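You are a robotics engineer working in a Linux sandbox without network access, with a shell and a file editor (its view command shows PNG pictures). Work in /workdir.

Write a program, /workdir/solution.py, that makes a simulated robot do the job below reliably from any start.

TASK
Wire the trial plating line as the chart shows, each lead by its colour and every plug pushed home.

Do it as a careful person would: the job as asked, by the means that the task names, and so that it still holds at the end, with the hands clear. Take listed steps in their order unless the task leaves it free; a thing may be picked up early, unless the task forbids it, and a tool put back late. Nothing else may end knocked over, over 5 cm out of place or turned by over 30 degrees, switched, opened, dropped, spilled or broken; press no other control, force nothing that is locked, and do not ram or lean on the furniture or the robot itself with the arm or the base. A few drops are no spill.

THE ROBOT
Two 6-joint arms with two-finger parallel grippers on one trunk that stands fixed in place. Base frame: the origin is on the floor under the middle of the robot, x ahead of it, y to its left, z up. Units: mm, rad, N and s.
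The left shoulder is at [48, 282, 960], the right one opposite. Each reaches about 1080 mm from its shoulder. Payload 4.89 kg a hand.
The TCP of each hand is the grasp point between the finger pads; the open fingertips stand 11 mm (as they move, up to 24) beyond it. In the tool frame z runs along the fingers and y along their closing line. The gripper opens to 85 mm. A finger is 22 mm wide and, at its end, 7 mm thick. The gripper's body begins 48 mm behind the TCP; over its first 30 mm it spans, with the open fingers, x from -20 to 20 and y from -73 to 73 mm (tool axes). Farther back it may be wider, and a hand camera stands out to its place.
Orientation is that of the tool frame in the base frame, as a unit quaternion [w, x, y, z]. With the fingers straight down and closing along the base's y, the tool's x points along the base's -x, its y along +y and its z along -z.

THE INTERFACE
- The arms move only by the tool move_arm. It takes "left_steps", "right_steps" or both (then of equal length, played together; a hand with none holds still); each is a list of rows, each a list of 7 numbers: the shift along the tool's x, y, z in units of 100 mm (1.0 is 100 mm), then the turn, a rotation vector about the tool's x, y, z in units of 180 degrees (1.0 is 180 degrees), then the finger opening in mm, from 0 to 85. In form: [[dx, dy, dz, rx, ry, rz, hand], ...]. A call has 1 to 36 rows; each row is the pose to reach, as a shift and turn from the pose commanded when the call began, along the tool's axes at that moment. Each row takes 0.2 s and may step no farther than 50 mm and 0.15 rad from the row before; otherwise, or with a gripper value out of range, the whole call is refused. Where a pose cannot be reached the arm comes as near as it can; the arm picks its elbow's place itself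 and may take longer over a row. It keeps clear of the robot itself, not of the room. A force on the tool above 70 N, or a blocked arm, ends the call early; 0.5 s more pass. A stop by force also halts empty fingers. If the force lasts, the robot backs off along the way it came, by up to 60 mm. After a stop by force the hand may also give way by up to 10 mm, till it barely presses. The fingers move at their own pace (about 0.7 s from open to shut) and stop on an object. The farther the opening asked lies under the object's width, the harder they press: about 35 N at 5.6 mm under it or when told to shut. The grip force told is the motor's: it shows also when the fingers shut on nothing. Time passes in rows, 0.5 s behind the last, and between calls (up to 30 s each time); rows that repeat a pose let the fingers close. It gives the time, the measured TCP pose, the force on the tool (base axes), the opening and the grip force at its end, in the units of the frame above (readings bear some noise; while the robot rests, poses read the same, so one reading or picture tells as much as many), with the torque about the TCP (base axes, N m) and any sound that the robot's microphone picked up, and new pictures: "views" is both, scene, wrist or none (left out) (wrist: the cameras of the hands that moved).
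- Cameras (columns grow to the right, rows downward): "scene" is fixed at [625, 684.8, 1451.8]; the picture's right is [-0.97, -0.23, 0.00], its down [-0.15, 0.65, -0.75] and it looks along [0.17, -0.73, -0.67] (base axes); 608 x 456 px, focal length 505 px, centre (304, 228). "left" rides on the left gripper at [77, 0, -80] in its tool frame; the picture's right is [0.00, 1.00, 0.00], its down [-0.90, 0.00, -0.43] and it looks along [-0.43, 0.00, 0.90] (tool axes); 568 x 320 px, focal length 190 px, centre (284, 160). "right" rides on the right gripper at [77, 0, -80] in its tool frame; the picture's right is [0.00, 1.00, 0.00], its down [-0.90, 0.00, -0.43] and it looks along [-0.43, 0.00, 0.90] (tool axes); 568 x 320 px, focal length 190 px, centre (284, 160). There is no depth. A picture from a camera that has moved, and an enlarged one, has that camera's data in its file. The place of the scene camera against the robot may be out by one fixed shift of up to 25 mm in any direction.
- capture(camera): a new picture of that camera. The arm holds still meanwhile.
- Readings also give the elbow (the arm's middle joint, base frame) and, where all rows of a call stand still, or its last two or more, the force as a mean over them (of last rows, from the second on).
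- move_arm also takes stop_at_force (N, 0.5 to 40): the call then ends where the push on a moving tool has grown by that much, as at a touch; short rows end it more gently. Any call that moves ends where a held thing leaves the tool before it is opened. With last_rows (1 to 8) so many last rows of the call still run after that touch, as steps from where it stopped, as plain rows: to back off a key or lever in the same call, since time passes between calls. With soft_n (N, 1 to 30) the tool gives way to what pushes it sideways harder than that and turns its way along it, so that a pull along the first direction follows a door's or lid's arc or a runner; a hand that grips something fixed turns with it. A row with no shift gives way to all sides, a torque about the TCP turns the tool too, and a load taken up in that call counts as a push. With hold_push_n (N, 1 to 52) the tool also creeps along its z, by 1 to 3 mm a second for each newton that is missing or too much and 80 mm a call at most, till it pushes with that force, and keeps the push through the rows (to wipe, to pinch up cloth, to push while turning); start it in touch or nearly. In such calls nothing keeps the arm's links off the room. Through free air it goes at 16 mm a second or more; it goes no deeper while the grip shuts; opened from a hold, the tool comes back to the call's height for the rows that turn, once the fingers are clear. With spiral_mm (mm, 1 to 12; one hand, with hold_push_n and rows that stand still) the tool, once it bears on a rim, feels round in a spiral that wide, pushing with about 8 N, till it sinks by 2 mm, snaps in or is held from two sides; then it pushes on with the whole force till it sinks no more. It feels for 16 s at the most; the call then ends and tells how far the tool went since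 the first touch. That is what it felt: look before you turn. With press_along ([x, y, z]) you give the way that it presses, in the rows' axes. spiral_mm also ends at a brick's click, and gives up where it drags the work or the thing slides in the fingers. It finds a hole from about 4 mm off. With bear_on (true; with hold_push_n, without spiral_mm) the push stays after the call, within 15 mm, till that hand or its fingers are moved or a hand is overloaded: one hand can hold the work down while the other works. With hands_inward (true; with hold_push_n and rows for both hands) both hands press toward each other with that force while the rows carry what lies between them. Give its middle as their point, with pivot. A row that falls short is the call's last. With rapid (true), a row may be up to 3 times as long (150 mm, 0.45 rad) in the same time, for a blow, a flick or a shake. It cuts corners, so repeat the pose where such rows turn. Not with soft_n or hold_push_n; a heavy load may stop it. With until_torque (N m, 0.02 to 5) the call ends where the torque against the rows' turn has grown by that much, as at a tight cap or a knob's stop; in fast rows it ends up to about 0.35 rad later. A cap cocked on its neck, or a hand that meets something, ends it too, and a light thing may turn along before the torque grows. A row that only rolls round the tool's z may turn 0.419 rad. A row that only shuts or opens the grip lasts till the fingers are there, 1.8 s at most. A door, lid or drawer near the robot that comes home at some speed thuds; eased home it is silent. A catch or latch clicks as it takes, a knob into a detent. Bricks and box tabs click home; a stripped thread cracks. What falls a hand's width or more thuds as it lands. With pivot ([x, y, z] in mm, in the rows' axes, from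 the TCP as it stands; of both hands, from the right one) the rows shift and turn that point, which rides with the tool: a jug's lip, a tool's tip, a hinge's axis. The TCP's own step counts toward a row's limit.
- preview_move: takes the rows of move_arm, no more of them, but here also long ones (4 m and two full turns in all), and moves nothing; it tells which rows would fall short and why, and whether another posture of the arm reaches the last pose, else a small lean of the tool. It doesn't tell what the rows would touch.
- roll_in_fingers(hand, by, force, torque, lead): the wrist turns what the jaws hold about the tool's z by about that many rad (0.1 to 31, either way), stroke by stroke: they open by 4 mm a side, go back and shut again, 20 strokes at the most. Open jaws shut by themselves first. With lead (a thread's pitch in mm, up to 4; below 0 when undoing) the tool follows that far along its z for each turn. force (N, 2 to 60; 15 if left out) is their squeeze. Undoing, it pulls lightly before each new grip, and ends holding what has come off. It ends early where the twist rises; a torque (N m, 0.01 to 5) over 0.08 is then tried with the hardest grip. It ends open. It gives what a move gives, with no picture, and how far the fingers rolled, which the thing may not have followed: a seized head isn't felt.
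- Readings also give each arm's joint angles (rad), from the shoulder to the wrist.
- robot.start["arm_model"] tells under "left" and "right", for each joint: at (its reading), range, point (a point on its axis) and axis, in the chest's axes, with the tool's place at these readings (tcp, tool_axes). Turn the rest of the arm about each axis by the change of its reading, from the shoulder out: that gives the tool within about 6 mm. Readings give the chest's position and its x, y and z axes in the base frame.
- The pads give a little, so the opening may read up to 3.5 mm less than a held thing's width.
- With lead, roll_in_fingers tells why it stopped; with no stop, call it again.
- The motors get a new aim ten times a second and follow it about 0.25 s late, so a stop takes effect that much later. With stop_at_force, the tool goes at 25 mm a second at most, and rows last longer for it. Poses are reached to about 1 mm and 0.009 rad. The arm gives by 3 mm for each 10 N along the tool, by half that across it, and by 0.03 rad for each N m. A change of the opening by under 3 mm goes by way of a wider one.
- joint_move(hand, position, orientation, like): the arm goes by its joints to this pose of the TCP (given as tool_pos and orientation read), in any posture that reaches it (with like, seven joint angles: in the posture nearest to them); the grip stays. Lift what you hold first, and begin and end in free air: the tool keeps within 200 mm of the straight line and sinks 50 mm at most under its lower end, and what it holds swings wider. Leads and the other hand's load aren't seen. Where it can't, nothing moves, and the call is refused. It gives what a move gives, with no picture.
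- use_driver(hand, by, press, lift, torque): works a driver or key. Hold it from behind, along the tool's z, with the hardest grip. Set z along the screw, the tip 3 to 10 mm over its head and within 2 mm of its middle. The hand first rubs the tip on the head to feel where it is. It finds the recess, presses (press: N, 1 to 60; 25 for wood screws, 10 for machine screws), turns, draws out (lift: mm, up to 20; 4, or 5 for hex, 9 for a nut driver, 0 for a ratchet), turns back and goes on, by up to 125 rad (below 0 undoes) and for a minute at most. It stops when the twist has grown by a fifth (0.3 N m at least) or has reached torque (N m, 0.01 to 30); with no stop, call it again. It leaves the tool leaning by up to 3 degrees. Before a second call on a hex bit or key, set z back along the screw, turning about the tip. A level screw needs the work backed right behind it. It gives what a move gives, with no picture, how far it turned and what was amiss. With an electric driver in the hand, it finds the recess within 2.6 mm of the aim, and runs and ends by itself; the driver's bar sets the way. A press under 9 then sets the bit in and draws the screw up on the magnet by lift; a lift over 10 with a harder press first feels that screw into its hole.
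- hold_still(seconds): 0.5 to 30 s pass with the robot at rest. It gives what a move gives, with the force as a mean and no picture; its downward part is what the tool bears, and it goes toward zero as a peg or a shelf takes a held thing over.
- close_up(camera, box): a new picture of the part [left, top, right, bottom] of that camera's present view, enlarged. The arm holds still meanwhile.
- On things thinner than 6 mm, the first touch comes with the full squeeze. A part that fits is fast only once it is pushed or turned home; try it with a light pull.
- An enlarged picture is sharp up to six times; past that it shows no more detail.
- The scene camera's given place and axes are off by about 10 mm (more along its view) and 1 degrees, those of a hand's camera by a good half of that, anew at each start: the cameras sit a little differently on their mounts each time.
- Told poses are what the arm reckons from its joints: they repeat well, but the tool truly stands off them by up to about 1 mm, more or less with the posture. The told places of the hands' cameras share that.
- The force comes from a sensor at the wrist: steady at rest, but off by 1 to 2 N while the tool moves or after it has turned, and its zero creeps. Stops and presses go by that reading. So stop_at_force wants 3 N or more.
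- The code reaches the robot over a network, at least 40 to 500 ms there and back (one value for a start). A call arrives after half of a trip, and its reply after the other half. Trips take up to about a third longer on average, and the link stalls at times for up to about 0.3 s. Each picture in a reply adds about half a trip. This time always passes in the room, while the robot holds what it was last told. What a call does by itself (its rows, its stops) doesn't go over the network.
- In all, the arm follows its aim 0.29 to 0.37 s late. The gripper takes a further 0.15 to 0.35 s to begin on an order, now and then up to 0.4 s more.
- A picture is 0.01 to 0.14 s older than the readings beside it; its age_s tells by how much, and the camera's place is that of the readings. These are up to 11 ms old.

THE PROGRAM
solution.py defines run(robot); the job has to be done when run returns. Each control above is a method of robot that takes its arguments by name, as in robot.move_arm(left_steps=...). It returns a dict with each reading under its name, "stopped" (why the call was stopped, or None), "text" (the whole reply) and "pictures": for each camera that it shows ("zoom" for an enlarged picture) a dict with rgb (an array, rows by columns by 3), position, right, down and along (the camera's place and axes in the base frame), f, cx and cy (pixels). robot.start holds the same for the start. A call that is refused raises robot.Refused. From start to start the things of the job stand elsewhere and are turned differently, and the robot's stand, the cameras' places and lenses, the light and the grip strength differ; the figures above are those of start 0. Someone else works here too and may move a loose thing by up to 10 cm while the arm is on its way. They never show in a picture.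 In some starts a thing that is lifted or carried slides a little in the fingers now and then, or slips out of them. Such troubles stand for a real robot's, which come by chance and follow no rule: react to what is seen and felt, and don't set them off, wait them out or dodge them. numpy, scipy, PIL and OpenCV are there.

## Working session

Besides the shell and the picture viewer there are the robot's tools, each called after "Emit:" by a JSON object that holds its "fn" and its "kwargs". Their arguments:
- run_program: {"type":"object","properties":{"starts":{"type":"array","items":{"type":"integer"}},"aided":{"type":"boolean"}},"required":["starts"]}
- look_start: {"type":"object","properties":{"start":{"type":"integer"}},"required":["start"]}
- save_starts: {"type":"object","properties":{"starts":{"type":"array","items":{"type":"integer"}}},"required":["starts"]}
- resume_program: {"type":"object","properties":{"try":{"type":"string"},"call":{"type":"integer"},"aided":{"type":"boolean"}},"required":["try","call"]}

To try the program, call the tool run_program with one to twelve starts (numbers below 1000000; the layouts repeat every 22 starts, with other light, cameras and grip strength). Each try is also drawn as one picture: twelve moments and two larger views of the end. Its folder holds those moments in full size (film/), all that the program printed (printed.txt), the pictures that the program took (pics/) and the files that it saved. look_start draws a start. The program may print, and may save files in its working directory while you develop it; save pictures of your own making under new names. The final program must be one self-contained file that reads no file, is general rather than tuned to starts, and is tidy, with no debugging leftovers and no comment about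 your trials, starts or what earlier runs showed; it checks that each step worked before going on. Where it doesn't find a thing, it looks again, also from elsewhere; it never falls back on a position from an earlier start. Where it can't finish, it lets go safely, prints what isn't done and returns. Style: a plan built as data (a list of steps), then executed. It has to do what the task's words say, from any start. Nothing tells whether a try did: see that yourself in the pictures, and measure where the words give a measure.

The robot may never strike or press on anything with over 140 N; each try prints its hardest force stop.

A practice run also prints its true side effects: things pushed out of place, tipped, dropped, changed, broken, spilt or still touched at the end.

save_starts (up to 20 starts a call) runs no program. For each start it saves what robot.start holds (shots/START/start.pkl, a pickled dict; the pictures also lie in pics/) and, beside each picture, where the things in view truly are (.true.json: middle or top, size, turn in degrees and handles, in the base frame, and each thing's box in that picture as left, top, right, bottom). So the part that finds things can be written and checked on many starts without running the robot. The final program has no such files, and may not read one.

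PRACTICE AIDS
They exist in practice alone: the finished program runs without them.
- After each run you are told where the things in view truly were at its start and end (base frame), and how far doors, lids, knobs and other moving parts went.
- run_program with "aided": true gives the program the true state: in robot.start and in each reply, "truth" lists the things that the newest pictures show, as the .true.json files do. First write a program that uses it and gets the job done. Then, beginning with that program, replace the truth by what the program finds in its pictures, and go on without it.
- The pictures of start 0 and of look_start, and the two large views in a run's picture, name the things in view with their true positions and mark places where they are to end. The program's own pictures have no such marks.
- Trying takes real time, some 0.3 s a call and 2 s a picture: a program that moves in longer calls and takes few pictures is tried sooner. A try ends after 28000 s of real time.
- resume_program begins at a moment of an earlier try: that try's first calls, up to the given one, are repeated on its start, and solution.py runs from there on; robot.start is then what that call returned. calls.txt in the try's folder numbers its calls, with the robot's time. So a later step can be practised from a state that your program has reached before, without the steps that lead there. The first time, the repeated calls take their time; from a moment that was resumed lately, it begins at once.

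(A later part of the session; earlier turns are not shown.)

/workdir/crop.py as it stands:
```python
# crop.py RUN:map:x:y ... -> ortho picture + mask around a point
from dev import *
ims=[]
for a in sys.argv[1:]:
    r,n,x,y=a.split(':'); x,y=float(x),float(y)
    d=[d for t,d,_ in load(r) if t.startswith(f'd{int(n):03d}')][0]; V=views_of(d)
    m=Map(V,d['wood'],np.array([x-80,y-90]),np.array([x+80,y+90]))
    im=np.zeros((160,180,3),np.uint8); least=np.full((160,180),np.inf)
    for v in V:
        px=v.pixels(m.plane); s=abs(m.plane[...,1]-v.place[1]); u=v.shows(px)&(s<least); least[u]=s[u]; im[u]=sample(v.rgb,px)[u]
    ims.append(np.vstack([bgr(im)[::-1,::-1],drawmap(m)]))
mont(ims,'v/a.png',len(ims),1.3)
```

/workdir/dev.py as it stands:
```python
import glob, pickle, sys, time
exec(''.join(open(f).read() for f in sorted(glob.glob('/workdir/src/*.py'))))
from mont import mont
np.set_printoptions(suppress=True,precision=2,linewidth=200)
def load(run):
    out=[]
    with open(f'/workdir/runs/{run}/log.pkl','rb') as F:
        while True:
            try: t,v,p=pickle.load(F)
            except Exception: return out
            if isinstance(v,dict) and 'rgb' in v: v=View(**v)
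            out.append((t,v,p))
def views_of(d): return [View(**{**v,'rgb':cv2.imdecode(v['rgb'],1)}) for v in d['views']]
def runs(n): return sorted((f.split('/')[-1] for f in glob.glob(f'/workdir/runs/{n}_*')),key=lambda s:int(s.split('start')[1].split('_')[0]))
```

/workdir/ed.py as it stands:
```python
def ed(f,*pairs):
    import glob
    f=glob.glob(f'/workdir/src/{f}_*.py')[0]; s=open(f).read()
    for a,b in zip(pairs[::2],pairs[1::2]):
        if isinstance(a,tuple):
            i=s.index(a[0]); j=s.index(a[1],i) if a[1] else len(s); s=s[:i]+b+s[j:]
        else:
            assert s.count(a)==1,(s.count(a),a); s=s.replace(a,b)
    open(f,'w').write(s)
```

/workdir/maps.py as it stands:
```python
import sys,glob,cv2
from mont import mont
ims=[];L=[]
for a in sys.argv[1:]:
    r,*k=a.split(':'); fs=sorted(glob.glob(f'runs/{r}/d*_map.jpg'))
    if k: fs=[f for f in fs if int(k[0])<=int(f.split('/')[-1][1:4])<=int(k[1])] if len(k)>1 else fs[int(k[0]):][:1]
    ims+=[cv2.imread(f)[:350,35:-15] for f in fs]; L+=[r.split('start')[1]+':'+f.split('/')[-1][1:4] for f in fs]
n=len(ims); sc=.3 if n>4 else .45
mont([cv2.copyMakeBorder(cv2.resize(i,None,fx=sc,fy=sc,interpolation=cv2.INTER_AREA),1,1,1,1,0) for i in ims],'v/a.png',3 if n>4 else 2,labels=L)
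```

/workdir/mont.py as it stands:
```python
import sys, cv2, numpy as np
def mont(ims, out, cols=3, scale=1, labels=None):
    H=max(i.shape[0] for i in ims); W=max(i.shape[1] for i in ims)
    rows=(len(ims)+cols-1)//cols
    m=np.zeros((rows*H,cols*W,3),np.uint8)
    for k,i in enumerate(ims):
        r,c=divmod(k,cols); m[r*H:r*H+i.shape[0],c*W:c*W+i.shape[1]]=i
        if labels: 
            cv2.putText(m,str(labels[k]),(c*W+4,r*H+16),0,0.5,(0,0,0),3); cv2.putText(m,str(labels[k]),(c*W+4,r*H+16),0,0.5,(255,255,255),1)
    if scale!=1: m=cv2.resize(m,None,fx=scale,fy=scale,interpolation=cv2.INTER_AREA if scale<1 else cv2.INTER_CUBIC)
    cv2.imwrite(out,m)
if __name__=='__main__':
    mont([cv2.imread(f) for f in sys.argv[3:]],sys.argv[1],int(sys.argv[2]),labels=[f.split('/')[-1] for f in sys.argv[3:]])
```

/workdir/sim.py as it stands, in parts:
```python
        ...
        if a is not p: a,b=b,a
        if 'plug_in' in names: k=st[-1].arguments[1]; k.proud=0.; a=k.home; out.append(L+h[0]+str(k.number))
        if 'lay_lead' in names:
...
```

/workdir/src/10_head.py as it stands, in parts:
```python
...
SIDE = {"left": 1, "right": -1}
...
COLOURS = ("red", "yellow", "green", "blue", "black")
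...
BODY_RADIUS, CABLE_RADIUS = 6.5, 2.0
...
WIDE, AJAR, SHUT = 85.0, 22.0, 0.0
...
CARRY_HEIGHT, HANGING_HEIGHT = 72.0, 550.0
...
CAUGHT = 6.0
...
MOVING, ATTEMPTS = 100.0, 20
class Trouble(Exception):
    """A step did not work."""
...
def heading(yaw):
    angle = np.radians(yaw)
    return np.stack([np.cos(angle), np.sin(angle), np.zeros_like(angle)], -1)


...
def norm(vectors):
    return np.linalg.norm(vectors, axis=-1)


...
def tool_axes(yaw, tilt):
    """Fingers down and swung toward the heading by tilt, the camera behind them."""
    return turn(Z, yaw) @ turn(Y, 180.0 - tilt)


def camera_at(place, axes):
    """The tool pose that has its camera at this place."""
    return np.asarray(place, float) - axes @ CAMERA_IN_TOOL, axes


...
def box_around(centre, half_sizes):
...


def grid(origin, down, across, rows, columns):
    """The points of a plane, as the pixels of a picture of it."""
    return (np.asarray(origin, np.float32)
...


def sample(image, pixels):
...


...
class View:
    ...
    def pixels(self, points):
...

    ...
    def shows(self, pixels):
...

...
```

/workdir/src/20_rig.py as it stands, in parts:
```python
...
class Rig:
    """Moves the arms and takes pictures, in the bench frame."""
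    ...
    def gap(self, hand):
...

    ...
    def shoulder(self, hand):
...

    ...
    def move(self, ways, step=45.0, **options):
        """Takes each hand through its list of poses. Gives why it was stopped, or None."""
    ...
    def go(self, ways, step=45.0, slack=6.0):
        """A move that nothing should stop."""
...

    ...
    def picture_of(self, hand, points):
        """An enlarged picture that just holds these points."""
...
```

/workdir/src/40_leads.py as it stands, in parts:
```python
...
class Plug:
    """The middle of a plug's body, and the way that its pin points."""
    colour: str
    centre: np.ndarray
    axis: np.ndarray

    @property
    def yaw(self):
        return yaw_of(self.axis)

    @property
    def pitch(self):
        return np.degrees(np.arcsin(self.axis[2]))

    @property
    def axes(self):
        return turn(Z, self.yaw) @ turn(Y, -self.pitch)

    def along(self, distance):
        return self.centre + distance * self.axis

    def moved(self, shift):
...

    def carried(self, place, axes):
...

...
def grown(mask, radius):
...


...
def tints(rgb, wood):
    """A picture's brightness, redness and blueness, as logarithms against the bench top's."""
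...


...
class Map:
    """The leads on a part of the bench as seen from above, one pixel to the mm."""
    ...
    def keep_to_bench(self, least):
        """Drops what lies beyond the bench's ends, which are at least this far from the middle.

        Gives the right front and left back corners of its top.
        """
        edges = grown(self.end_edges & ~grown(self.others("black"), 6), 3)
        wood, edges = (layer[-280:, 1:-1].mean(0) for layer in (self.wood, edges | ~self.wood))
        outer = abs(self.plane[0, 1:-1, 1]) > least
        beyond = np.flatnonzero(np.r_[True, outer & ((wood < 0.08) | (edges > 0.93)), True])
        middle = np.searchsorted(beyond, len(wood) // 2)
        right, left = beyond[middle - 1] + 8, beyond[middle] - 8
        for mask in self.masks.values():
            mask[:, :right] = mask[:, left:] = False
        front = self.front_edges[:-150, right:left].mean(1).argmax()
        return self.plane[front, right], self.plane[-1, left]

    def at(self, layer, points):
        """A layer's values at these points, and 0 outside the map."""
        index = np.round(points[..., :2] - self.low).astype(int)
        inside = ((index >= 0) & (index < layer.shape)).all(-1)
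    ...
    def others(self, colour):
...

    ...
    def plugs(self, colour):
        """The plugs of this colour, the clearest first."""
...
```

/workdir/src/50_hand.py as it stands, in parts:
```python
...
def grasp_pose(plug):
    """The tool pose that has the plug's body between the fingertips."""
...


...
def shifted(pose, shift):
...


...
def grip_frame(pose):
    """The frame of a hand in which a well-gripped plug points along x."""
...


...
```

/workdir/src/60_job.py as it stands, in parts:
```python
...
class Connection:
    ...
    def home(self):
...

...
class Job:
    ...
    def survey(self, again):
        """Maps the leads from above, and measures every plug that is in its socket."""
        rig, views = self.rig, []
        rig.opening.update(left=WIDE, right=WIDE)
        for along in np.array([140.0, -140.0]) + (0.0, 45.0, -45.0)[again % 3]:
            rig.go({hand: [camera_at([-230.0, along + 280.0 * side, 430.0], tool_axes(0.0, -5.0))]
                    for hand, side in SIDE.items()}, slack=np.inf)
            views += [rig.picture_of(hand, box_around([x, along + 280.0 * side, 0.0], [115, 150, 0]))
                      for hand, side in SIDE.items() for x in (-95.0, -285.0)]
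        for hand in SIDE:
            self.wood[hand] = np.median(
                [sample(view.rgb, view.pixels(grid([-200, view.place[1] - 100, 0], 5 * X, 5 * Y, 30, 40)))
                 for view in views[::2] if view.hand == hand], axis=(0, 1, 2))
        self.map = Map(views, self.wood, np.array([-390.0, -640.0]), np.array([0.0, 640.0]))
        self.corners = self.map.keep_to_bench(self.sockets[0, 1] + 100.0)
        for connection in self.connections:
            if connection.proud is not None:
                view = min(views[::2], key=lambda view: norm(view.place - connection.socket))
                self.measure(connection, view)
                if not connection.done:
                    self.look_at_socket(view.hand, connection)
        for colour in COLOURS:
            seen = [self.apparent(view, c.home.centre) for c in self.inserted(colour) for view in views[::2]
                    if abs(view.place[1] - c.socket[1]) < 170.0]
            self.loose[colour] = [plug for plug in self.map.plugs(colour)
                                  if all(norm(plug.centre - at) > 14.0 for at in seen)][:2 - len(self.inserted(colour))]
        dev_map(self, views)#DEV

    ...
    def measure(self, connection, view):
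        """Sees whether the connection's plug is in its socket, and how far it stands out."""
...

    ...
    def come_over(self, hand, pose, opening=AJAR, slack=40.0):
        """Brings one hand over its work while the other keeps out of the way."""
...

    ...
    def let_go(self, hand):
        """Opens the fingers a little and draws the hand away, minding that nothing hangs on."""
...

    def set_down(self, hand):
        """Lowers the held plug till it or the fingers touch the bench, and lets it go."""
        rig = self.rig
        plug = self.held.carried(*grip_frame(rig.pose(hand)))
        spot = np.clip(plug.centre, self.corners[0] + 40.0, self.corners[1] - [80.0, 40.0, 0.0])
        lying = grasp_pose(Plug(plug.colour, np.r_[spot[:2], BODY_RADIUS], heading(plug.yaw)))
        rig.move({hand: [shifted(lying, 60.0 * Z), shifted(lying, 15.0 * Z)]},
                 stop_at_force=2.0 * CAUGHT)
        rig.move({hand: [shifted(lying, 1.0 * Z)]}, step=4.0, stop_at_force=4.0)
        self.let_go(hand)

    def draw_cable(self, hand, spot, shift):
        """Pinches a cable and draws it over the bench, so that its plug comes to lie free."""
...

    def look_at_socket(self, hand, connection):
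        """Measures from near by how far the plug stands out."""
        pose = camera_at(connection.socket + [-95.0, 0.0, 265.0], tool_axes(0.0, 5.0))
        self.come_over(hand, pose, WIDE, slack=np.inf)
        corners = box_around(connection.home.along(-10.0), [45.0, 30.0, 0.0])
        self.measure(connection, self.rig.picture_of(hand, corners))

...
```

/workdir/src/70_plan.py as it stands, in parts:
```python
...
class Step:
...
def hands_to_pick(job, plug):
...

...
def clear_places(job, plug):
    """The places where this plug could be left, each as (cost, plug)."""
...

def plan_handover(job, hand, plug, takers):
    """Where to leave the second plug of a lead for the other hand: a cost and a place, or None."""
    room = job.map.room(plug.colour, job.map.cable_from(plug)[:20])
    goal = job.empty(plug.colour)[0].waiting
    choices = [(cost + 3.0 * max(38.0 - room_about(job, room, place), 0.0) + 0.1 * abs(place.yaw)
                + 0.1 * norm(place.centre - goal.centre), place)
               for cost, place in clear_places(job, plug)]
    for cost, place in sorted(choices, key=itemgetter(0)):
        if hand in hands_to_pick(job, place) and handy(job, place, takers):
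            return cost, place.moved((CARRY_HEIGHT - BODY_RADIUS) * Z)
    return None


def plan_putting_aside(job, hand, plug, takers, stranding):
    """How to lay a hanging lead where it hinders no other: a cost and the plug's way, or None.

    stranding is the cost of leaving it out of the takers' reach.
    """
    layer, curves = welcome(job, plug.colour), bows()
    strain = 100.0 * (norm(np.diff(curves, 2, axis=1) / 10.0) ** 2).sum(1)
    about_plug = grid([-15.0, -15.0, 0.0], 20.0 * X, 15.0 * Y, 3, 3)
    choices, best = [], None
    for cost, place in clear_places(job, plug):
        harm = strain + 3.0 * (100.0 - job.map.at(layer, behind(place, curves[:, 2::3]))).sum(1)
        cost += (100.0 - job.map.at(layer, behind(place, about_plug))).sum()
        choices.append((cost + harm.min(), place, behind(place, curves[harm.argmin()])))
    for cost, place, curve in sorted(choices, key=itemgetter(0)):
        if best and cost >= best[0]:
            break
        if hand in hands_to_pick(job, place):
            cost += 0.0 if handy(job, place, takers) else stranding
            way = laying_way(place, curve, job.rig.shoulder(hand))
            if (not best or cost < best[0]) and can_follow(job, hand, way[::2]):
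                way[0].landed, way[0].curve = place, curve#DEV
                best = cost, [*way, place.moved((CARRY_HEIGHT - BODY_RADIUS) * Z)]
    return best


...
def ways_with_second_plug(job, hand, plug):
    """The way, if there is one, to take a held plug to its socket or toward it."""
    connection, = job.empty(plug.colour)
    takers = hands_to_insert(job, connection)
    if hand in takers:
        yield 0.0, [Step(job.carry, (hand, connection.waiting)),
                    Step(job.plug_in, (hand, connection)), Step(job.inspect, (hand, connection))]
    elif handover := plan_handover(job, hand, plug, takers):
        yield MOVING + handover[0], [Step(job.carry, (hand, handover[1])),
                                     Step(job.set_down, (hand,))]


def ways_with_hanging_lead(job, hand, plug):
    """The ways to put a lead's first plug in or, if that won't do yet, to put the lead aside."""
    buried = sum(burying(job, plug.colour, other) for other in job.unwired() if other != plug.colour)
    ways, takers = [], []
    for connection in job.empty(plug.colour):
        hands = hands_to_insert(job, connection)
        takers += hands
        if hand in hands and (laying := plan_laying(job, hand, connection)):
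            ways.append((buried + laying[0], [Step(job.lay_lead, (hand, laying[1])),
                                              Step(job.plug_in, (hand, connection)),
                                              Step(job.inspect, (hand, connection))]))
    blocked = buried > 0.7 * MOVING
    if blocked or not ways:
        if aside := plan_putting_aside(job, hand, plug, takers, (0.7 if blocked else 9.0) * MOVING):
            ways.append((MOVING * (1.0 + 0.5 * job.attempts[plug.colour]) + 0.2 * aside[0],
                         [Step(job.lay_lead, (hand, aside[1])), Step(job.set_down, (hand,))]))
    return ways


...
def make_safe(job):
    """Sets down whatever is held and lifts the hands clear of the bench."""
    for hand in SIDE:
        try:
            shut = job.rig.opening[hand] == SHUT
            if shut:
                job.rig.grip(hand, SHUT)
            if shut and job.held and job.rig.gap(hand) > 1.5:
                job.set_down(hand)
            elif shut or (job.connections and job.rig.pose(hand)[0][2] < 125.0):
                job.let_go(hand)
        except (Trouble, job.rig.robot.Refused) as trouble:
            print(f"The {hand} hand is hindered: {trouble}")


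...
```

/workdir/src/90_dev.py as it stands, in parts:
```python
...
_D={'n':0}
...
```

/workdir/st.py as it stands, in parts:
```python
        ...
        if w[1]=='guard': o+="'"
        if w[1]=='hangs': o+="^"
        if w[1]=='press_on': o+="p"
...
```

View /workdir/v/a.png

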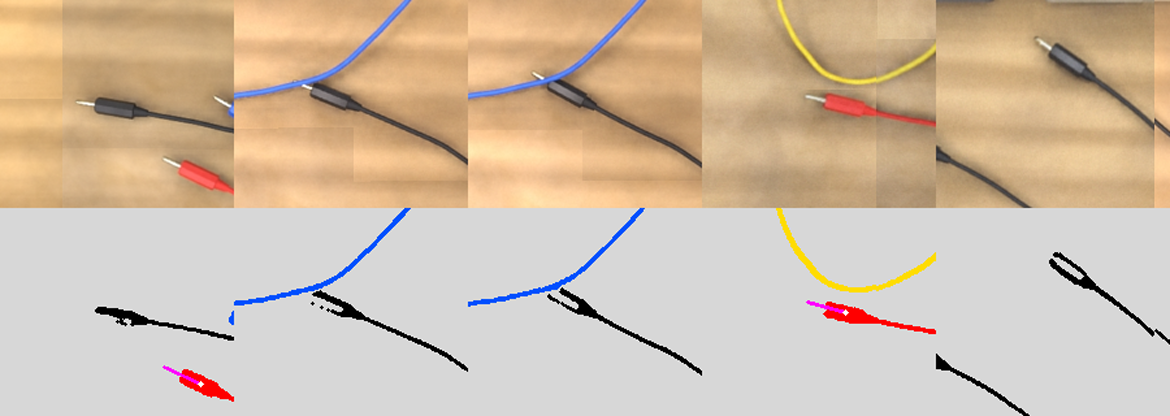

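```bash
cd /workdir && export OPENBLAS_NUM_THREADS=1; cat > t18.py <<'EOF'
from dev import *
# for each pick: how the plug's body looks in the preceding survey
for r in runs('01[02]'):
    L=load(r); out={}
    for (t0,d0,_),(t,d,_) in zip(L,L[1:]):
        if t.endswith('pick') and t0.endswith('map') and d['plug']['colour']=='black':
            p=Plug(**d['plug']); P=(p.centre+grid([-10,-4,0],2*X,Y,11,9)@p.axes.T); Q=p.centre+grid([19,-.5,0],2*X,Y,5,2)@p.axes.T
            for v in views_of(d0)+views_of(d)[:1]:
                px=v.pixels(P)
                if v.shows(px).all():
                    l,rd,b=tints(v.rgb,d0['wood'][v.hand])
                    out.setdefault('l',[]).append(np.percentile(sample(l,px),90)); out.setdefault('n',[]).append(np.percentile(sample(b-rd,px),10)); out.setdefault('pin',[]).append(np.percentile(sample(l,v.pixels(Q)),30))
    print(r,'level max %.2f neutral min %.2f pin min %.2f'%(max(out['l']),min(out['n']),min(out['pin'])))
EOF
python3 t18.py
```

```text
010_start3 level max -0.30 neutral min 0.23 pin min -0.36
010_start4 level max -0.55 neutral min 0.25 pin min -0.58
010_start6 level max -0.46 neutral min 0.20 pin min -0.52
012_start8 level max -0.59 neutral min 0.24 pin min -0.39
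012_start9 level max -0.52 neutral min 0.21 pin min -0.14
012_start10 level max -0.43 neutral min 0.35 pin min -0.22
012_start11 level max -0.65 neutral min 0.20 pin min -0.31
012_start15 level max -0.56 neutral min 0.25 pin min -0.14
012_start16 level max -0.56 neutral min 0.12 pin min -0.54
010_start17 level max -0.71 neutral min 0.18 pin min -0.37
010_start22 level max -0.48 neutral min 0.26 pin min -0.41
012_start27 level max -0.61 neutral min 0.20 pin min -0.61
010_start36 level max -0.29 neutral min 0.12 pin min -0.40
012_start36 level max -0.30 neutral min 0.27 pin min -0.41
```

```bash
cd /workdir && export OPENBLAS_NUM_THREADS=1; cat > t19.py <<'EOF'
from dev import *
for r in runs(sys.argv[1]):
    o={}
    for t,d,_ in load(r):
        if not t.endswith('map'): continue
        m=Map(views_of(d),d['wood'],np.array([-390.,-640]),np.array([0.,640])); m.keep_to_bench(473)
        for c in COLOURS:
            e=sum(k['colour']==c and k['proud'] is None for k in d['conn'])
            if e and (c=='black' or len(sys.argv)>2):
                n=len(m.plugs(c))
                if n!=e: o.setdefault(c,[]).append(f'{int(t[1:4])}{"+" if n>e else "-"*(e-n)}')
    print(r,*[c+':'+' '.join(v) for c,v in o.items()],flush=True)
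EOF
python3 t19.py 012 all > v/o1 & sleep 3; python3 - <<'EOF'
from ed import ed
ed(40,'''            masks["wood"] =''','''            masks["sheen"] = (level < -0.12) & (blue - red > 0.22) & ~grown(masks["blue"], 4)
            masks["wood"] =''','(*COLOURS, "wood", "front", "end")','(*COLOURS, "sheen", "wood", "front", "end")',
'''        for colour, mask in self.masks.items():
            depth''','''        self.masks["black"] |= (self.masks.pop("sheen") & grown(self.masks["black"], 7)
                                & ~grown(self.others("black"), 3))
        for colour, mask in self.masks.items():
            depth''',' & ~grown(masks["blue"], 4)','')
EOF
python3 t19.py 01[02] > v/o2; wait; cat v/o1; echo; cat v/o2; python3 crop.py 012_start9:19:-175:-45 012_start15:52:-150:-95 012_start15:53:-150:-95 012_start15:1:-80:130 012_start15:18:-80:80
```

```text
012_start8
012_start9 black:19-
012_start10 black:7- 11- 15- 23- 27- 31-
012_start11
012_start15 green:1- 3- black:1- 3- 13- 16- 18-- 19- 23- 27- 31- 35- 37- 41- 45- 50- 52- 53-
012_start16
012_start27 green:22- black:22- 32-
012_start36 yellow:1- 3- 5- green:1- black:9- 13- 17- 25- 29- 33-

010_start3 black:1+ 3+ 5+ 9+ 13+ 17+ 21+ 25+ 29+ 31+ 35+ 39+ 43+
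010_start4 black:5+ 9+ 13+ 17+ 21+ 26+ 30+ 32+ 36+ 40+ 44+
010_start6 black:1+ 3+ 5+ 9+ 13+ 17+ 21+ 25+ 31+ 34+ 38+ 42+ 44+ 47+ 50+ 54+ 57+ 60+ 61+
012_start8 black:1+ 3+ 5+ 7+ 11+ 15+ 19+ 23+ 27+ 31+ 33+ 37+ 41+ 45+
012_start9 black:1+ 3+ 5+ 7+ 11+ 15+ 19+ 20+
012_start10 black:1+ 3+ 5+ 7+ 11+ 15+ 19+ 23+ 27+ 31+ 33+ 38+ 42+ 46+
012_start11 black:1+ 3+ 5+ 9+ 13+ 17+
012_start15 black:1+ 3+ 5+ 9+ 13+ 16+ 18+ 19+ 23+ 27+ 31+ 35+ 37+ 41+ 45+ 50+ 52+ 53+ 55+
012_start16 black:1+ 3+ 7+ 11+ 15+ 19+ 23+
010_start17 black:3+ 5+ 7+ 9+ 11+ 15+
010_start22 black:1+ 3+ 5+ 7+ 9+ 11+ 13+ 15+ 19+
012_start27 black:1+ 3+ 5+ 10+ 16+ 22+ 27+ 37+ 42+
010_start36 black:1+ 3+ 5+ 10+ 14+ 19+ 21+ 24+ 26+ 29+ 30+ 33+ 35+ 39+ 43+ 46+ 51+ 54+ 58+ 60+ 63+ 66+ 70+ 73+ 77+ 81+ 85+
012_start36 black:1+ 3+ 5+ 9+ 13+ 17+ 21+ 25+ 29+ 33+ 38+ 43+
```

View /workdir/v/a.png

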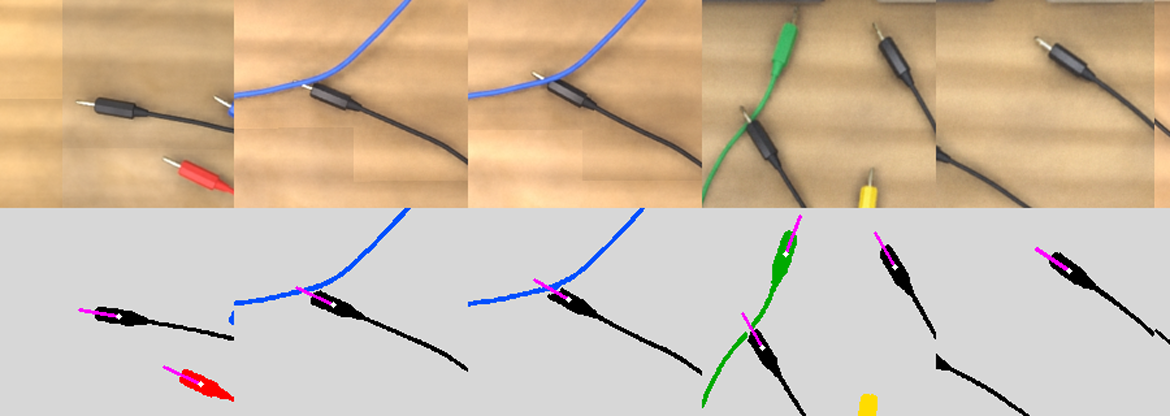

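```bash
cd /workdir && export OPENBLAS_NUM_THREADS=1; python3 - <<'EOF'
from ed import ed
ed(40,('        for mask in self.masks.values():\n            mask[:, :right]','        return self.plane[front'),'''        front = self.front_edges[:-150, right:left].mean(1).argmax()
        for mask in self.masks.values():
            mask[:, :right] = mask[:, left:] = False
            pieces = cv2.connectedComponents(grown(mask, 6).astype(np.uint8))[1]
            mask &= np.isin(pieces, np.unique(pieces[front + 15:]))
''')
s=open('t19.py').read().replace('''{"+" if n>e else''','''{[p.centre[:2].astype(int).tolist() for p in m.plugs(c)[e:]] if n>e else''').replace("' '.join(v)","' '.join(v[:6])"); open('t19.py','w').write(s)
EOF
python3 t19.py 010 > v/o1 & python3 t19.py 012 > v/o2; wait; cat v/o1 v/o2
```

```text
010_start3
010_start4 black:1- 3-
010_start6
010_start17
010_start22
010_start36
012_start8
012_start9
012_start10
012_start11
012_start15
012_start16
012_start27 black:32-
012_start36
```

```bash
cd /workdir && python3 - <<'EOF'
import glob,numpy as np,re
np.set_printoptions(suppress=True,precision=1,linewidth=200)
A=[];B=[]
for f in glob.glob('runs/01[02]_*/log.txt'):
    L=open(f).read().split('\n')
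    for a,l in zip(L,L[1:]):
        if ' MAP ' in l: A.append([np.nan if w=='-' else float(w) for w in l.split()[-10:]])
        if '_measure' in l and ('inspect' in a or 'REPLY' in a): B.append((-15-float(re.findall(r'\[ *(-\S+)',l)[0]),f[5:17],l[:90]))
print(np.nanpercentile(A,[0,5,50,95,100],axis=0)); B.sort(); print(np.percentile([b[0] for b in B],[0,2,10,50,90,98,100])); print(*B[:3],*B[-2:],sep='\n')
EOF
```

```text
[[-0.2 -0.6 -0.2 -1.1 -1.2 -1.3 -0.8 -0.6 -0.9 -1. ]
 [ 0.2 -0.2  0.1 -0.6 -0.5 -0.7 -0.5 -0.3 -0.6 -0.7]
 [ 1.1  0.5  1.   0.   0.5  0.2  0.4  0.5  0.1  0.3]
 [ 2.   1.4  1.5  1.   2.4  1.3  1.2  1.3  0.9  0.9]
 [ 2.5  1.8  2.1  1.3  3.1  1.7  1.4  1.5  1.2  1. ]]
[-2.6 -1.  -0.4  0.1  0.4  0.9  1.6]
(-2.5999999999999996, '010_start36/', '[1534]  fit d084_measure6 <black [-12.4 -35.4  44.2] yaw 0.4 pitch 0.2> 0.62')
(-2.5999999999999996, '012_start36/', '[856]  fit d041_measure6 <black [-12.4 -35.4  44.2] yaw 0.0 pitch -0.4> 0.63')
(-1.1999999999999993, '010_start36/', '[1063]  fit d059_measure5 <red [-13.8  34.7  45. ] yaw 0.2 pitch 0.4> 0.60')
(1.1999999999999993, '012_start27/', '[610]  fit d030_measure4 <blue [-16.2 157.1  45.1] yaw 0.3 pitch -0.1> 0.75')
(1.6000000000000014, '012_start36/', '[465]  fit d020_measure5 <red [-16.6  35.4  45. ] yaw -0.3 pitch 0.9> 0.62')
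```

```bash
cd /workdir && cat > e3.py <<'EOF'
from ed import ed
ed(60,('    def look_at_socket',None),'''    def look_at_socket(self, connection):
        """Measures from near by how far the plug stands out."""
        hand = min(SIDE, key=lambda hand: norm(self.rig.shoulder(hand) - connection.socket))
        pose = camera_at(connection.socket + [-100.0, 0.0, 280.0], tool_axes(0.0, 15.0))
        self.come_over(hand, pose, WIDE, slack=np.inf)
        corners = box_around(connection.home.along(-10.0), [45.0, 30.0, 0.0])
        self.measure(connection, self.rig.picture_of(hand, corners))

    def inspect(self, connection):
        self.look_at_socket(connection)
        if not connection.done:
            raise Trouble("the plug isn't home")


''','self.look_at_socket(view.hand, connection)','self.look_at_socket(connection)',
('    def set_down(','        self.let_go(hand)\n\n    def draw_cable'),'''    def set_down(self, hand, place):
        """Lowers the held plug till it or the fingers touch the bench, and lets it go."""
        pose = grasp_pose(place)
        self.rig.move({hand: [grasp_pose(place.hovering), shifted(pose, 15.0 * Z)]},
                      stop_at_force=2.0 * CAUGHT)
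        self.rig.move({hand: [shifted(pose, 1.0 * Z)]}, step=4.0, stop_at_force=4.0)
''')
ed(40,'''    def along(self, distance):''','''    @property
    def hovering(self):
        return replace(self, centre=np.r_[self.centre[:2], CARRY_HEIGHT])

    def along(self, distance):''')
ed(70,'return cost, place.moved((CARRY_HEIGHT - BODY_RADIUS) * Z)','return cost, place',
'best = cost, [*way, place.moved((CARRY_HEIGHT - BODY_RADIUS) * Z)]','best = cost, [*way, place.hovering], place',
'''where it hinders no other: a cost and the plug's way, or None.

    stranding is the cost of leaving it out of the takers' reach.''','''where it hinders no other.

    stranding is the cost of leaving it out of the takers' reach.
    Gives a cost, the held plug's way and its place, or None.''',
'Step(job.plug_in, (hand, connection)), Step(job.inspect, (hand, connection))]','Step(job.plug_in, (hand, connection)), Step(job.inspect, (connection,))]',
'''[Step(job.carry, (hand, handover[1])),
                                     Step(job.set_down, (hand,))]''','''[Step(job.carry, (hand, handover[1].hovering)),
                                     Step(job.set_down, (hand, handover[1]))]''',
'Step(job.inspect, (hand, connection))]))','Step(job.inspect, (connection,))]))',
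'Step(job.set_down, (hand,))]))','Step(job.set_down, (hand, aside[2]))]))',
'Step(job.inspect, (hand, connection))])\n','Step(job.inspect, (connection,))])\n',
'job.set_down(hand)','job.set_down(hand, spare_place(job, hand))',
'def plan_handover(','''def spare_place(job, hand):
    """A place near the held plug, as clear as may be, to leave it when a step has failed."""
    plug = job.held.carried(*grip_frame(job.rig.pose(hand)))
    choices = [(cost + 0.4 * norm((place.centre - plug.centre)[:2]) + 0.5 * abs(place.yaw - plug.yaw),
                place) for cost, place in clear_places(job, plug)]
    for cost, place in sorted(choices, key=itemgetter(0)):
        if cost < MOVING and hand in hands_to_pick(job, place):
            return place
    return Plug(plug.colour, np.array([min(plug.centre[0], -80.0), plug.centre[1], BODY_RADIUS]),
                heading(plug.yaw))


def plan_handover(''')
open('/workdir/src/90_dev.py','a').write('''
_play=Rig.play
def _faulty(self,rows,**o):
    if 'truth' in self.robot.start:
        g=_D.setdefault('rng',np.random.default_rng(int(self.robot.start['left_tool_pos'][0]*10)))
        for h,r in rows.items():
            if self.opening[h]==SHUT and self.gap(h)>8 and len(r)>8 and o.get('stop_at_force') in (None,CAUGHT) and _D.get('drops',0)<4 and g.random()<0.09:
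                _D['drops']=_D.get('drops',0)+1
                _play(self,{h:r[:g.integers(2,len(r))]},**o); _play(self,{h:[[0,0,0,0,0,0,22]]*3}); _play(self,{h:[[0,0,0,0,0,0,0]]})
                with open('log.txt','a') as F: F.write(f"[{self.state['clock']:.0f}]  DROP {self.pose(h)[0]} {self.gap(h)}\\n")
                self.state=dict(self.state,stopped='dropped for a test'); return self.state['stopped']
    return _play(self,rows,**o)
Rig.play=_faulty
''')
EOF
python3 e3.py; sed -i "s/k=st\[-1\].arguments\[1\]/k=st[-1].arguments[0]/" sim.py; sed -i "s/if w\[1\]=='hangs'/if w[1]=='DROP': o+='D'\n        if w[1]=='hangs'/" st.py; export OPENBLAS_NUM_THREADS=1; python3 sim.py 3; python3 build.py
```

```text
3 Gl> Kl> Yl1 Yl3 Rl2 Rl5 Br7 Bl4 Kl6 Kr10 Gl> Gr8 Gr9 OK 3/11s
1658 lines
```

Emit:
{"fn": "run_program", "kwargs": {"starts": [18,19,20,21,34,35], "aided": true}}

```text
start 18: the program ran to its end; ended at 1054 s after 460 calls; force stops 0; side effects: none; picture: runs/013_start18/film.png
truly, at the start (base frame, mm): red lead middle [683.0, -71.0, 743.0]; red plug middle [820.0, -28.0, 746.0], turned -97.0 degrees; red plug middle [795.0, -145.0, 746.0], turned -95.0 degrees; yellow lead middle [625.0, -37.0, 743.0]; yellow plug middle [761.0, 21.0, 746.0], turned -87.0 degrees; yellow plug middle [740.0, -91.0, 746.0], turned -86.0 degrees; blue lead middle [617.0, -335.0, 741.0]; blue plug middle [750.0, -297.0, 746.0], turned -100.0 degrees; blue plug middle [731.0, -414.0, 746.0], turned -100.0 degrees; green lead middle [789.0, 419.0, 743.0]; green plug middle [927.0, 403.0, 746.0], turned -122.0 degrees; green plug middle [863.0, 302.0, 746.0], turned -122.0 degrees; black lead middle [685.0, 219.0, 743.0]; black plug middle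 [824.0, 209.0, 746.0], turned -120.0 degrees; black plug middle [764.0, 105.0, 746.0], turned -120.0 degrees
truly, at the end (base frame, mm): red lead middle [790.0, 138.0, 761.0]; red plug middle [893.0, 277.0, 785.0], turned -89.0 degrees; red plug middle [893.0, -5.0, 785.0], turned -90.0 degrees; yellow lead middle [772.0, 255.0, 773.0]; yellow plug middle [893.0, 183.0, 785.0], turned 90.0 degrees; yellow plug middle [893.0, 333.0, 785.0], turned -90.0 degrees; blue lead middle [798.0, -39.0, 765.0]; blue plug middle [893.0, -192.0, 785.0], turned 90.0 degrees; blue plug middle [893.0, 117.0, 785.0], turned 91.0 degrees; green lead middle [771.0, -305.0, 777.0]; green plug middle [893.0, -357.0, 785.0], turned 90.0 degrees; green plug middle [893.0, -258.0, 785.0], turned -90.0 degrees; black lead middle [813.0, -250.0, 786.0]; black plug middle [893.0, -75.0, 785.0], turned 90.0 degrees; black plug middle [893.0, -423.0, 785.0], turned -90.0 degrees
truly, parts that move: top parts cabinet drawer slides from 0 (shut) to 365 (open) mm: 0 at the start, 0 to 0 on the way, 0 at the end
The chart, from left to right: yellow, red, yellow, blue, red, black, blue, green, green, black
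All ten plugs are home.

start 19: the program ran to its end; ended at 1524 s after 840 calls; force stops 0; side effects: none; picture: runs/013_start19/film.png
truly, at the start (base frame, mm): red lead middle [685.0, -117.0, 743.0]; red plug middle [795.0, -32.0, 746.0], turned -78.0 degrees; red plug middle [820.0, -149.0, 746.0], turned -78.0 degrees; yellow lead middle [719.0, 104.0, 744.0]; yellow plug middle [867.0, 129.0, 746.0], turned -104.0 degrees; yellow plug middle [813.0, 19.0, 746.0], turned -99.0 degrees; blue lead middle [692.0, -441.0, 743.0]; blue plug middle [781.0, -335.0, 746.0], turned -65.0 degrees; blue plug middle [831.0, -444.0, 746.0], turned -65.0 degrees; green lead middle [669.0, 195.0, 744.0]; green plug middle [799.0, 245.0, 746.0], turned -95.0 degrees; green plug middle [789.0, 126.0, 746.0], turned -94.0 degrees; black lead middle [712.0, 127.0, 743.0]; black plug middle [842.0, 174.0, 746.0], turned -95.0 degrees; black plug middle [832.0, 54.0, 746.0], turned -100.0 degrees
truly, at the end (base frame, mm): red lead middle [790.0, 137.0, 760.0]; red plug middle [893.0, 277.0, 785.0], turned -90.0 degrees; red plug middle [893.0, -5.0, 785.0], turned -90.0 degrees; yellow lead middle [777.0, 239.0, 758.0]; yellow plug middle [892.0, 183.0, 785.0], turned 90.0 degrees; yellow plug middle [893.0, 333.0, 785.0], turned -90.0 degrees; blue lead middle [798.0, -39.0, 762.0]; blue plug middle [893.0, 117.0, 785.0], turned -90.0 degrees; blue plug middle [893.0, -192.0, 785.0], turned -91.0 degrees; green lead middle [785.0, 177.0, 764.0]; green plug middle [740.0, 296.0, 748.0], turned 4.0 degrees; green plug middle [777.0, 295.0, 751.0], turned 35.0 degrees; black lead middle [812.0, -248.0, 779.0]; black plug middle [893.0, -423.0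, 785.0], turned 90.0 degrees; black plug middle [893.0, -75.0, 785.0], turned -90.0 degrees
The chart, from left to right: yellow, red, yellow, blue, red, black, blue, green, green, black
lift_lead: dropped for a test
lift_lead: dropped for a test
pick_up: something lies under the fingers
pick_up: something lies under the fingers
lay_lead: dropped for a test
draw_cable: the lead is caught
draw_cable: the green cable doesn't lie free where it was seen
draw_cable: the green cable doesn't lie free where it was seen
Not done: green plug in socket 8 from the left; green plug in socket 9 from the left

start 20: the program ran to its end; ended at 1216 s after 531 calls; force stops 0; side effects: none; picture: runs/013_start20/film.png
truly, at the start (base frame, mm): red lead middle [596.0, -271.0, 738.0]; red plug middle [705.0, -186.0, 746.0], turned -78.0 degrees; red plug middle [731.0, -302.0, 747.0], turned -78.0 degrees; yellow lead middle [704.0, 12.0, 743.0]; yellow plug middle [826.0, 78.0, 746.0], turned -87.0 degrees; yellow plug middle [832.0, -42.0, 746.0], turned -87.0 degrees; blue lead middle [702.0, -340.0, 743.0]; blue plug middle [841.0, -350.0, 746.0], turned -120.0 degrees; blue plug middle [781.0, -455.0, 746.0], turned -120.0 degrees; green lead middle [674.0, 258.0, 743.0]; green plug middle [807.0, 299.0, 746.0], turned -98.0 degrees; green plug middle [790.0, 181.0, 746.0], turned -98.0 degrees; black lead middle [699.0, 42.0, 744.0]; black plug middle [801.0, 135.0, 746.0], turned -73.0 degrees; black plug middle [839.0, 20.0, 746.0], turned -75.0 degrees
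truly, at the end (base frame, mm): red lead middle [790.0, 89.0, 763.0]; red plug middle [893.0, 227.0, 785.0], turned -90.0 degrees; red plug middle [893.0, -55.0, 785.0], turned -90.0 degrees; yellow lead middle [772.0, 210.0, 761.0]; yellow plug middle [893.0, 283.0, 785.0], turned -90.0 degrees; yellow plug middle [893.0, 133.0, 785.0], turned -90.0 degrees; blue lead middle [798.0, -85.0, 762.0]; blue plug middle [893.0, 67.0, 785.0], turned -90.0 degrees; blue plug middle [893.0, -242.0, 785.0], turned -90.0 degrees; green lead middle [770.0, -353.0, 766.0]; green plug middle [893.0, -407.0, 785.0], turned 90.0 degrees; green plug middle [893.0, -308.0, 785.0], turned 90.0 degrees; black lead middle [812.0, -299.0, 776.0]; black plug middle [893.0, -473.0, 785.0], turned 90.0 degrees; black plug middle [893.0, -125.0, 785.0], turned -90.0 degrees
truly, parts that move: top parts cabinet drawer slides from 0 (shut) to 365 (open) mm: 0 at the start, 0 to 0 on the way, 0 at the end
The chart, from left to right: yellow, red, yellow, blue, red, black, blue, green, green, black
lift_lead: dropped for a test
lay_lead: dropped for a test
carry: dropped for a test
carry: dropped for a test
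All ten plugs are home.

start 21: the program ran to its end; ended at 1477 s after 577 calls; force stops 0; side effects: none; picture: runs/013_start21/film.png
truly, at the start (base frame, mm): red lead middle [590.0, -173.0, 738.0]; red plug middle [719.0, -124.0, 746.0], turned -94.0 degrees; red plug middle [710.0, -242.0, 746.0], turned -94.0 degrees; yellow lead middle [638.0, -4.0, 743.0]; yellow plug middle [731.0, 100.0, 746.0], turned -68.0 degrees; yellow plug middle [776.0, -11.0, 746.0], turned -67.0 degrees; blue lead middle [633.0, -388.0, 742.0]; blue plug middle [738.0, -297.0, 746.0], turned -75.0 degrees; blue plug middle [770.0, -412.0, 746.0], turned -75.0 degrees; green lead middle [717.0, 286.0, 743.0]; green plug middle [817.0, 382.0, 746.0], turned -72.0 degrees; green plug middle [855.0, 268.0, 746.0], turned -72.0 degrees; black lead middle [694.0, 64.0, 744.0]; black plug middle [787.0, 169.0, 746.0], turned -67.0 degrees; black plug middle [833.0, 58.0, 746.0], turned -67.0 degrees
truly, at the end (base frame, mm): red lead middle [789.0, 139.0, 764.0]; red plug middle [893.0, 277.0, 785.0], turned -90.0 degrees; red plug middle [893.0, -5.0, 785.0], turned -90.0 degrees; yellow lead middle [772.0, 260.0, 761.0]; yellow plug middle [893.0, 333.0, 785.0], turned -90.0 degrees; yellow plug middle [893.0, 183.0, 785.0], turned -90.0 degrees; blue lead middle [797.0, -40.0, 770.0]; blue plug middle [893.0, -192.0, 785.0], turned 90.0 degrees; blue plug middle [893.0, 117.0, 785.0], turned -90.0 degrees; green lead middle [770.0, -303.0, 762.0]; green plug middle [893.0, -258.0, 785.0], turned -90.0 degrees; green plug middle [893.0, -357.0, 785.0], turned -90.0 degrees; black lead middle [811.0, -249.0, 781.0]; black plug middle [893.0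, -75.0, 785.0], turned 90.0 degrees; black plug middle [893.0, -423.0, 785.0], turned -90.0 degrees
truly, parts that move: top parts cabinet drawer slides from 0 (shut) to 365 (open) mm: 0 at the start, 0 to 0 on the way, 0 at the end
The chart, from left to right: yellow, red, yellow, blue, red, black, blue, green, green, black
lift_lead: dropped for a test
lift_lead: dropped for a test
lay_lead: dropped for a test
pick_up: something lies under the fingers
lay_lead: dropped for a test
All ten plugs are home.

start 34: the program ran to its end; ended at 1364 s after 607 calls; force stops 0; side effects: none; picture: runs/013_start34/film.png
truly, at the start (base frame, mm): red lead middle [678.0, -93.0, 744.0]; red plug middle [815.0, -27.0, 746.0], turned -84.0 degrees; red plug middle [791.0, -148.0, 746.0], turned -85.0 degrees; yellow lead middle [665.0, -86.0, 743.0]; yellow plug middle [746.0, 27.0, 746.0], turned -61.0 degrees; yellow plug middle [804.0, -77.0, 746.0], turned -61.0 degrees; blue lead middle [716.0, -262.0, 743.0]; blue plug middle [844.0, -206.0, 746.0], turned -92.0 degrees; blue plug middle [840.0, -326.0, 746.0], turned -92.0 degrees; green lead middle [630.0, 161.0, 742.0]; green plug middle [729.0, 259.0, 747.0], turned -71.0 degrees; green plug middle [768.0, 146.0, 746.0], turned -71.0 degrees; black lead middle [723.0, 234.0, 743.0]; black plug middle [855.0, 280.0, 746.0], turned -96.0 degrees; black plug middle [841.0, 160.0, 746.0], turned -96.0 degrees
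truly, at the end (base frame, mm): red lead middle [790.0, 141.0, 768.0]; red plug middle [893.0, -5.0, 785.0], turned -90.0 degrees; red plug middle [893.0, 277.0, 785.0], turned 90.0 degrees; yellow lead middle [772.0, 254.0, 763.0]; yellow plug middle [893.0, 333.0, 785.0], turned -90.0 degrees; yellow plug middle [893.0, 183.0, 785.0], turned -90.0 degrees; blue lead middle [798.0, -39.0, 762.0]; blue plug middle [893.0, 117.0, 785.0], turned -90.0 degrees; blue plug middle [893.0, -192.0, 785.0], turned -90.0 degrees; green lead middle [771.0, -310.0, 761.0]; green plug middle [893.0, -258.0, 785.0], turned -90.0 degrees; green plug middle [893.0, -357.0, 785.0], turned -90.0 degrees; black lead middle [812.0, -250.0, 777.0]; black plug middle [893.0, -423.0, 785.0], turned 91.0 degrees; black plug middle [893.0, -75.0, 785.0], turned -90.0 degrees
truly, parts that move: top parts cabinet drawer slides from 0 (shut) to 365 (open) mm: 0 at the start, 0 to 0 on the way, 0 at the end
The chart, from left to right: yellow, red, yellow, blue, red, black, blue, green, green, black
lay_lead: dropped for a test
lay_lead: dropped for a test
lay_lead: dropped for a test
lift_lead: dropped for a test
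All ten plugs are home.

start 35: the program ran to its end; ended at 1170 s after 513 calls; force stops 0; side effects: none; picture: runs/013_start35/film.png
truly, at the start (base frame, mm): red lead middle [684.0, -218.0, 743.0]; red plug middle [798.0, -139.0, 746.0], turned -81.0 degrees; red plug middle [817.0, -257.0, 746.0], turned -81.0 degrees; yellow lead middle [655.0, -13.0, 743.0]; yellow plug middle [745.0, 94.0, 746.0], turned -66.0 degrees; yellow plug middle [794.0, -16.0, 746.0], turned -66.0 degrees; blue lead middle [700.0, -456.0, 743.0]; blue plug middle [803.0, -363.0, 746.0], turned -74.0 degrees; blue plug middle [837.0, -478.0, 746.0], turned -74.0 degrees; green lead middle [774.0, 414.0, 743.0]; green plug middle [912.0, 406.0, 746.0], turned -119.0 degrees; green plug middle [854.0, 301.0, 746.0], turned -119.0 degrees; black lead middle [740.0, 195.0, 743.0]; black plug middle [879.0, 205.0, 746.0], turned -112.0 degrees; black plug middle [836.0, 94.0, 746.0], turned -111.0 degrees
truly, at the end (base frame, mm): red lead middle [789.0, 135.0, 765.0]; red plug middle [893.0, 277.0, 785.0], turned -90.0 degrees; red plug middle [893.0, -5.0, 785.0], turned -90.0 degrees; yellow lead middle [772.0, 261.0, 761.0]; yellow plug middle [893.0, 333.0, 785.0], turned -90.0 degrees; yellow plug middle [893.0, 183.0, 785.0], turned -90.0 degrees; blue lead middle [797.0, -33.0, 775.0]; blue plug middle [893.0, 117.0, 785.0], turned -90.0 degrees; blue plug middle [893.0, -192.0, 785.0], turned 90.0 degrees; green lead middle [770.0, -312.0, 762.0]; green plug middle [893.0, -258.0, 785.0], turned -90.0 degrees; green plug middle [893.0, -357.0, 785.0], turned -90.0 degrees; black lead middle [812.0, -250.0, 772.0]; black plug middle [893.0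, -423.0, 785.0], turned 90.0 degrees; black plug middle [893.0, -75.0, 785.0], turned -90.0 degrees
The chart, from left to right: yellow, red, yellow, blue, red, black, blue, green, green, black
lift_lead: dropped for a test
lay_lead: dropped for a test
All ten plugs are home.
```

```bash
cd /workdir; python3 st.py 013; python3 maps.py 013_start19:1:52; grep -E "options" runs/013_start19/log.txt | cut -c1-60 | head -40 | tr '\n' ';'
```

```text
18  Gl> Br> Gl> Gr'8 Gr9 Kl> Yl1 Yl3 Rl2p Rl5 Br7 Bl4 Kl6? Kr10
19  Gl?D'![76] Br?D'![126] Gl> Kr> Yl1 Yl3 Rl2 Rl5 Br![568] Br![591] Br~ Br7 Bl4 Kr6 Kr10 Gl?D![964] Gl~''![998] Gl~ Gl~ Gl~![1082] Gl~ Gl~ Gl~ Gl~ Gl~ Gl~ Gl~ Gl~ Gl~ Gl~![1387] Gl~ Gl~ Gl~
20  Gl> Kr> Yl1 Yl3 Rl?D'![378] Rl?D![446] Rl2 Rl?D'![572] Rl?D'![610] Rl5? Br4? Br7 Kr6 Kr10 Gl> Gr8 Gr9
21  Br?D'![102] Gl> Kl> Yl1 Yl3 Br'?D'![490] Rl?D![560] Rl![589] Rl2 Rl5 Br~ Br'?D![863] Gl> Gr''8 Gr9 Bl4 Br7 Kl6? Kr10
34  Gr> Kl?D![168] Kl~ Kl> Rl> Yr?D![417] Yr'?D![484] Br7 Bl4 Gr?D'![655] Gr9 Gr8 Kl6 Kr~ Kr10 Rl5 Rl2 Yr> Yl3 Yl1
35  Gl?D'![80] Br?D![147] Rr> Gl~ Kl6? Kr10 Gl~ Gl> Gr9 Gr8 Yl1 Yl3 Rr5 Rl2 Br~ Br7 Bl4
pick 96 [0.64 0.68 0.75 0.82 0.83]
held 58 [0.42 0.44 0.73 0.79 0.8 ]
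meas 90 [0.46 0.47 0.67 0.78 0.79]
heldpitch 58 [-3.88 -2.3   1.13  3.88  5.85]
pickpitch 96 [-4.5  -1.44  0.2   1.    2.1 ]
touch 118 [-0.82 -0.62  0.08  1.43  5.02]
pinch 22 [2.  2.  2.3 3.2 3.2]
proudx 90 [-20.   -18.93 -15.2  -14.53 -14.  ]
[42] options green 170 126.55 set_down;[88] options blue 179 109.30 set_down;[136] options green 221 192.76 set_down;[212] options black 92 108.36 set_down;[288] options yellow 0 6.03 inspect;[372] options yellow -200 0.00 inspect;[424] options red 0 3.67 inspect;[506] options red -200 0.00 inspect;[556] options blue 0 15.61 inspect;[580] options blue 0 165.81 inspect;[604] options blue 0 300.00 draw_cable;[637] options blue 0 8.58 inspect;[720] options blue -200 0.00 inspect;[773] options green 0 200.03 set_down;[773] options black 0 4.94 inspect;[867] options black -200 0.00 inspect;[916] options green 0 200.02 set_down;[975] options green 0 400.00 draw_cable;[1013] options green 0 300.00 draw_cable;[1043] options green 0 300.00 draw_cable;[1074] options green 0 300.00 draw_cable;[1089] options green 60 300.00 draw_cable;[1125] options green 120 300.00 draw_cable;[1153] options green 180 300.00 draw_cable;[1190] options green 240 300.00 draw_cable;[1218] options green 300 300.00 draw_cable;[1248] options green 360 300.00 draw_cable;[1280] options green 420 300.00 draw_cable;[1318] options green 480 300.00 draw_cable;[1352] options green 540 300.00 draw_cable;[1381] options green 600 300.00 draw_cable;[1394] options green 660 400.00 draw_cable;[1423] options green 720 300.00 draw_cable;[1454] options green 780 300.00 draw_cable;
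```

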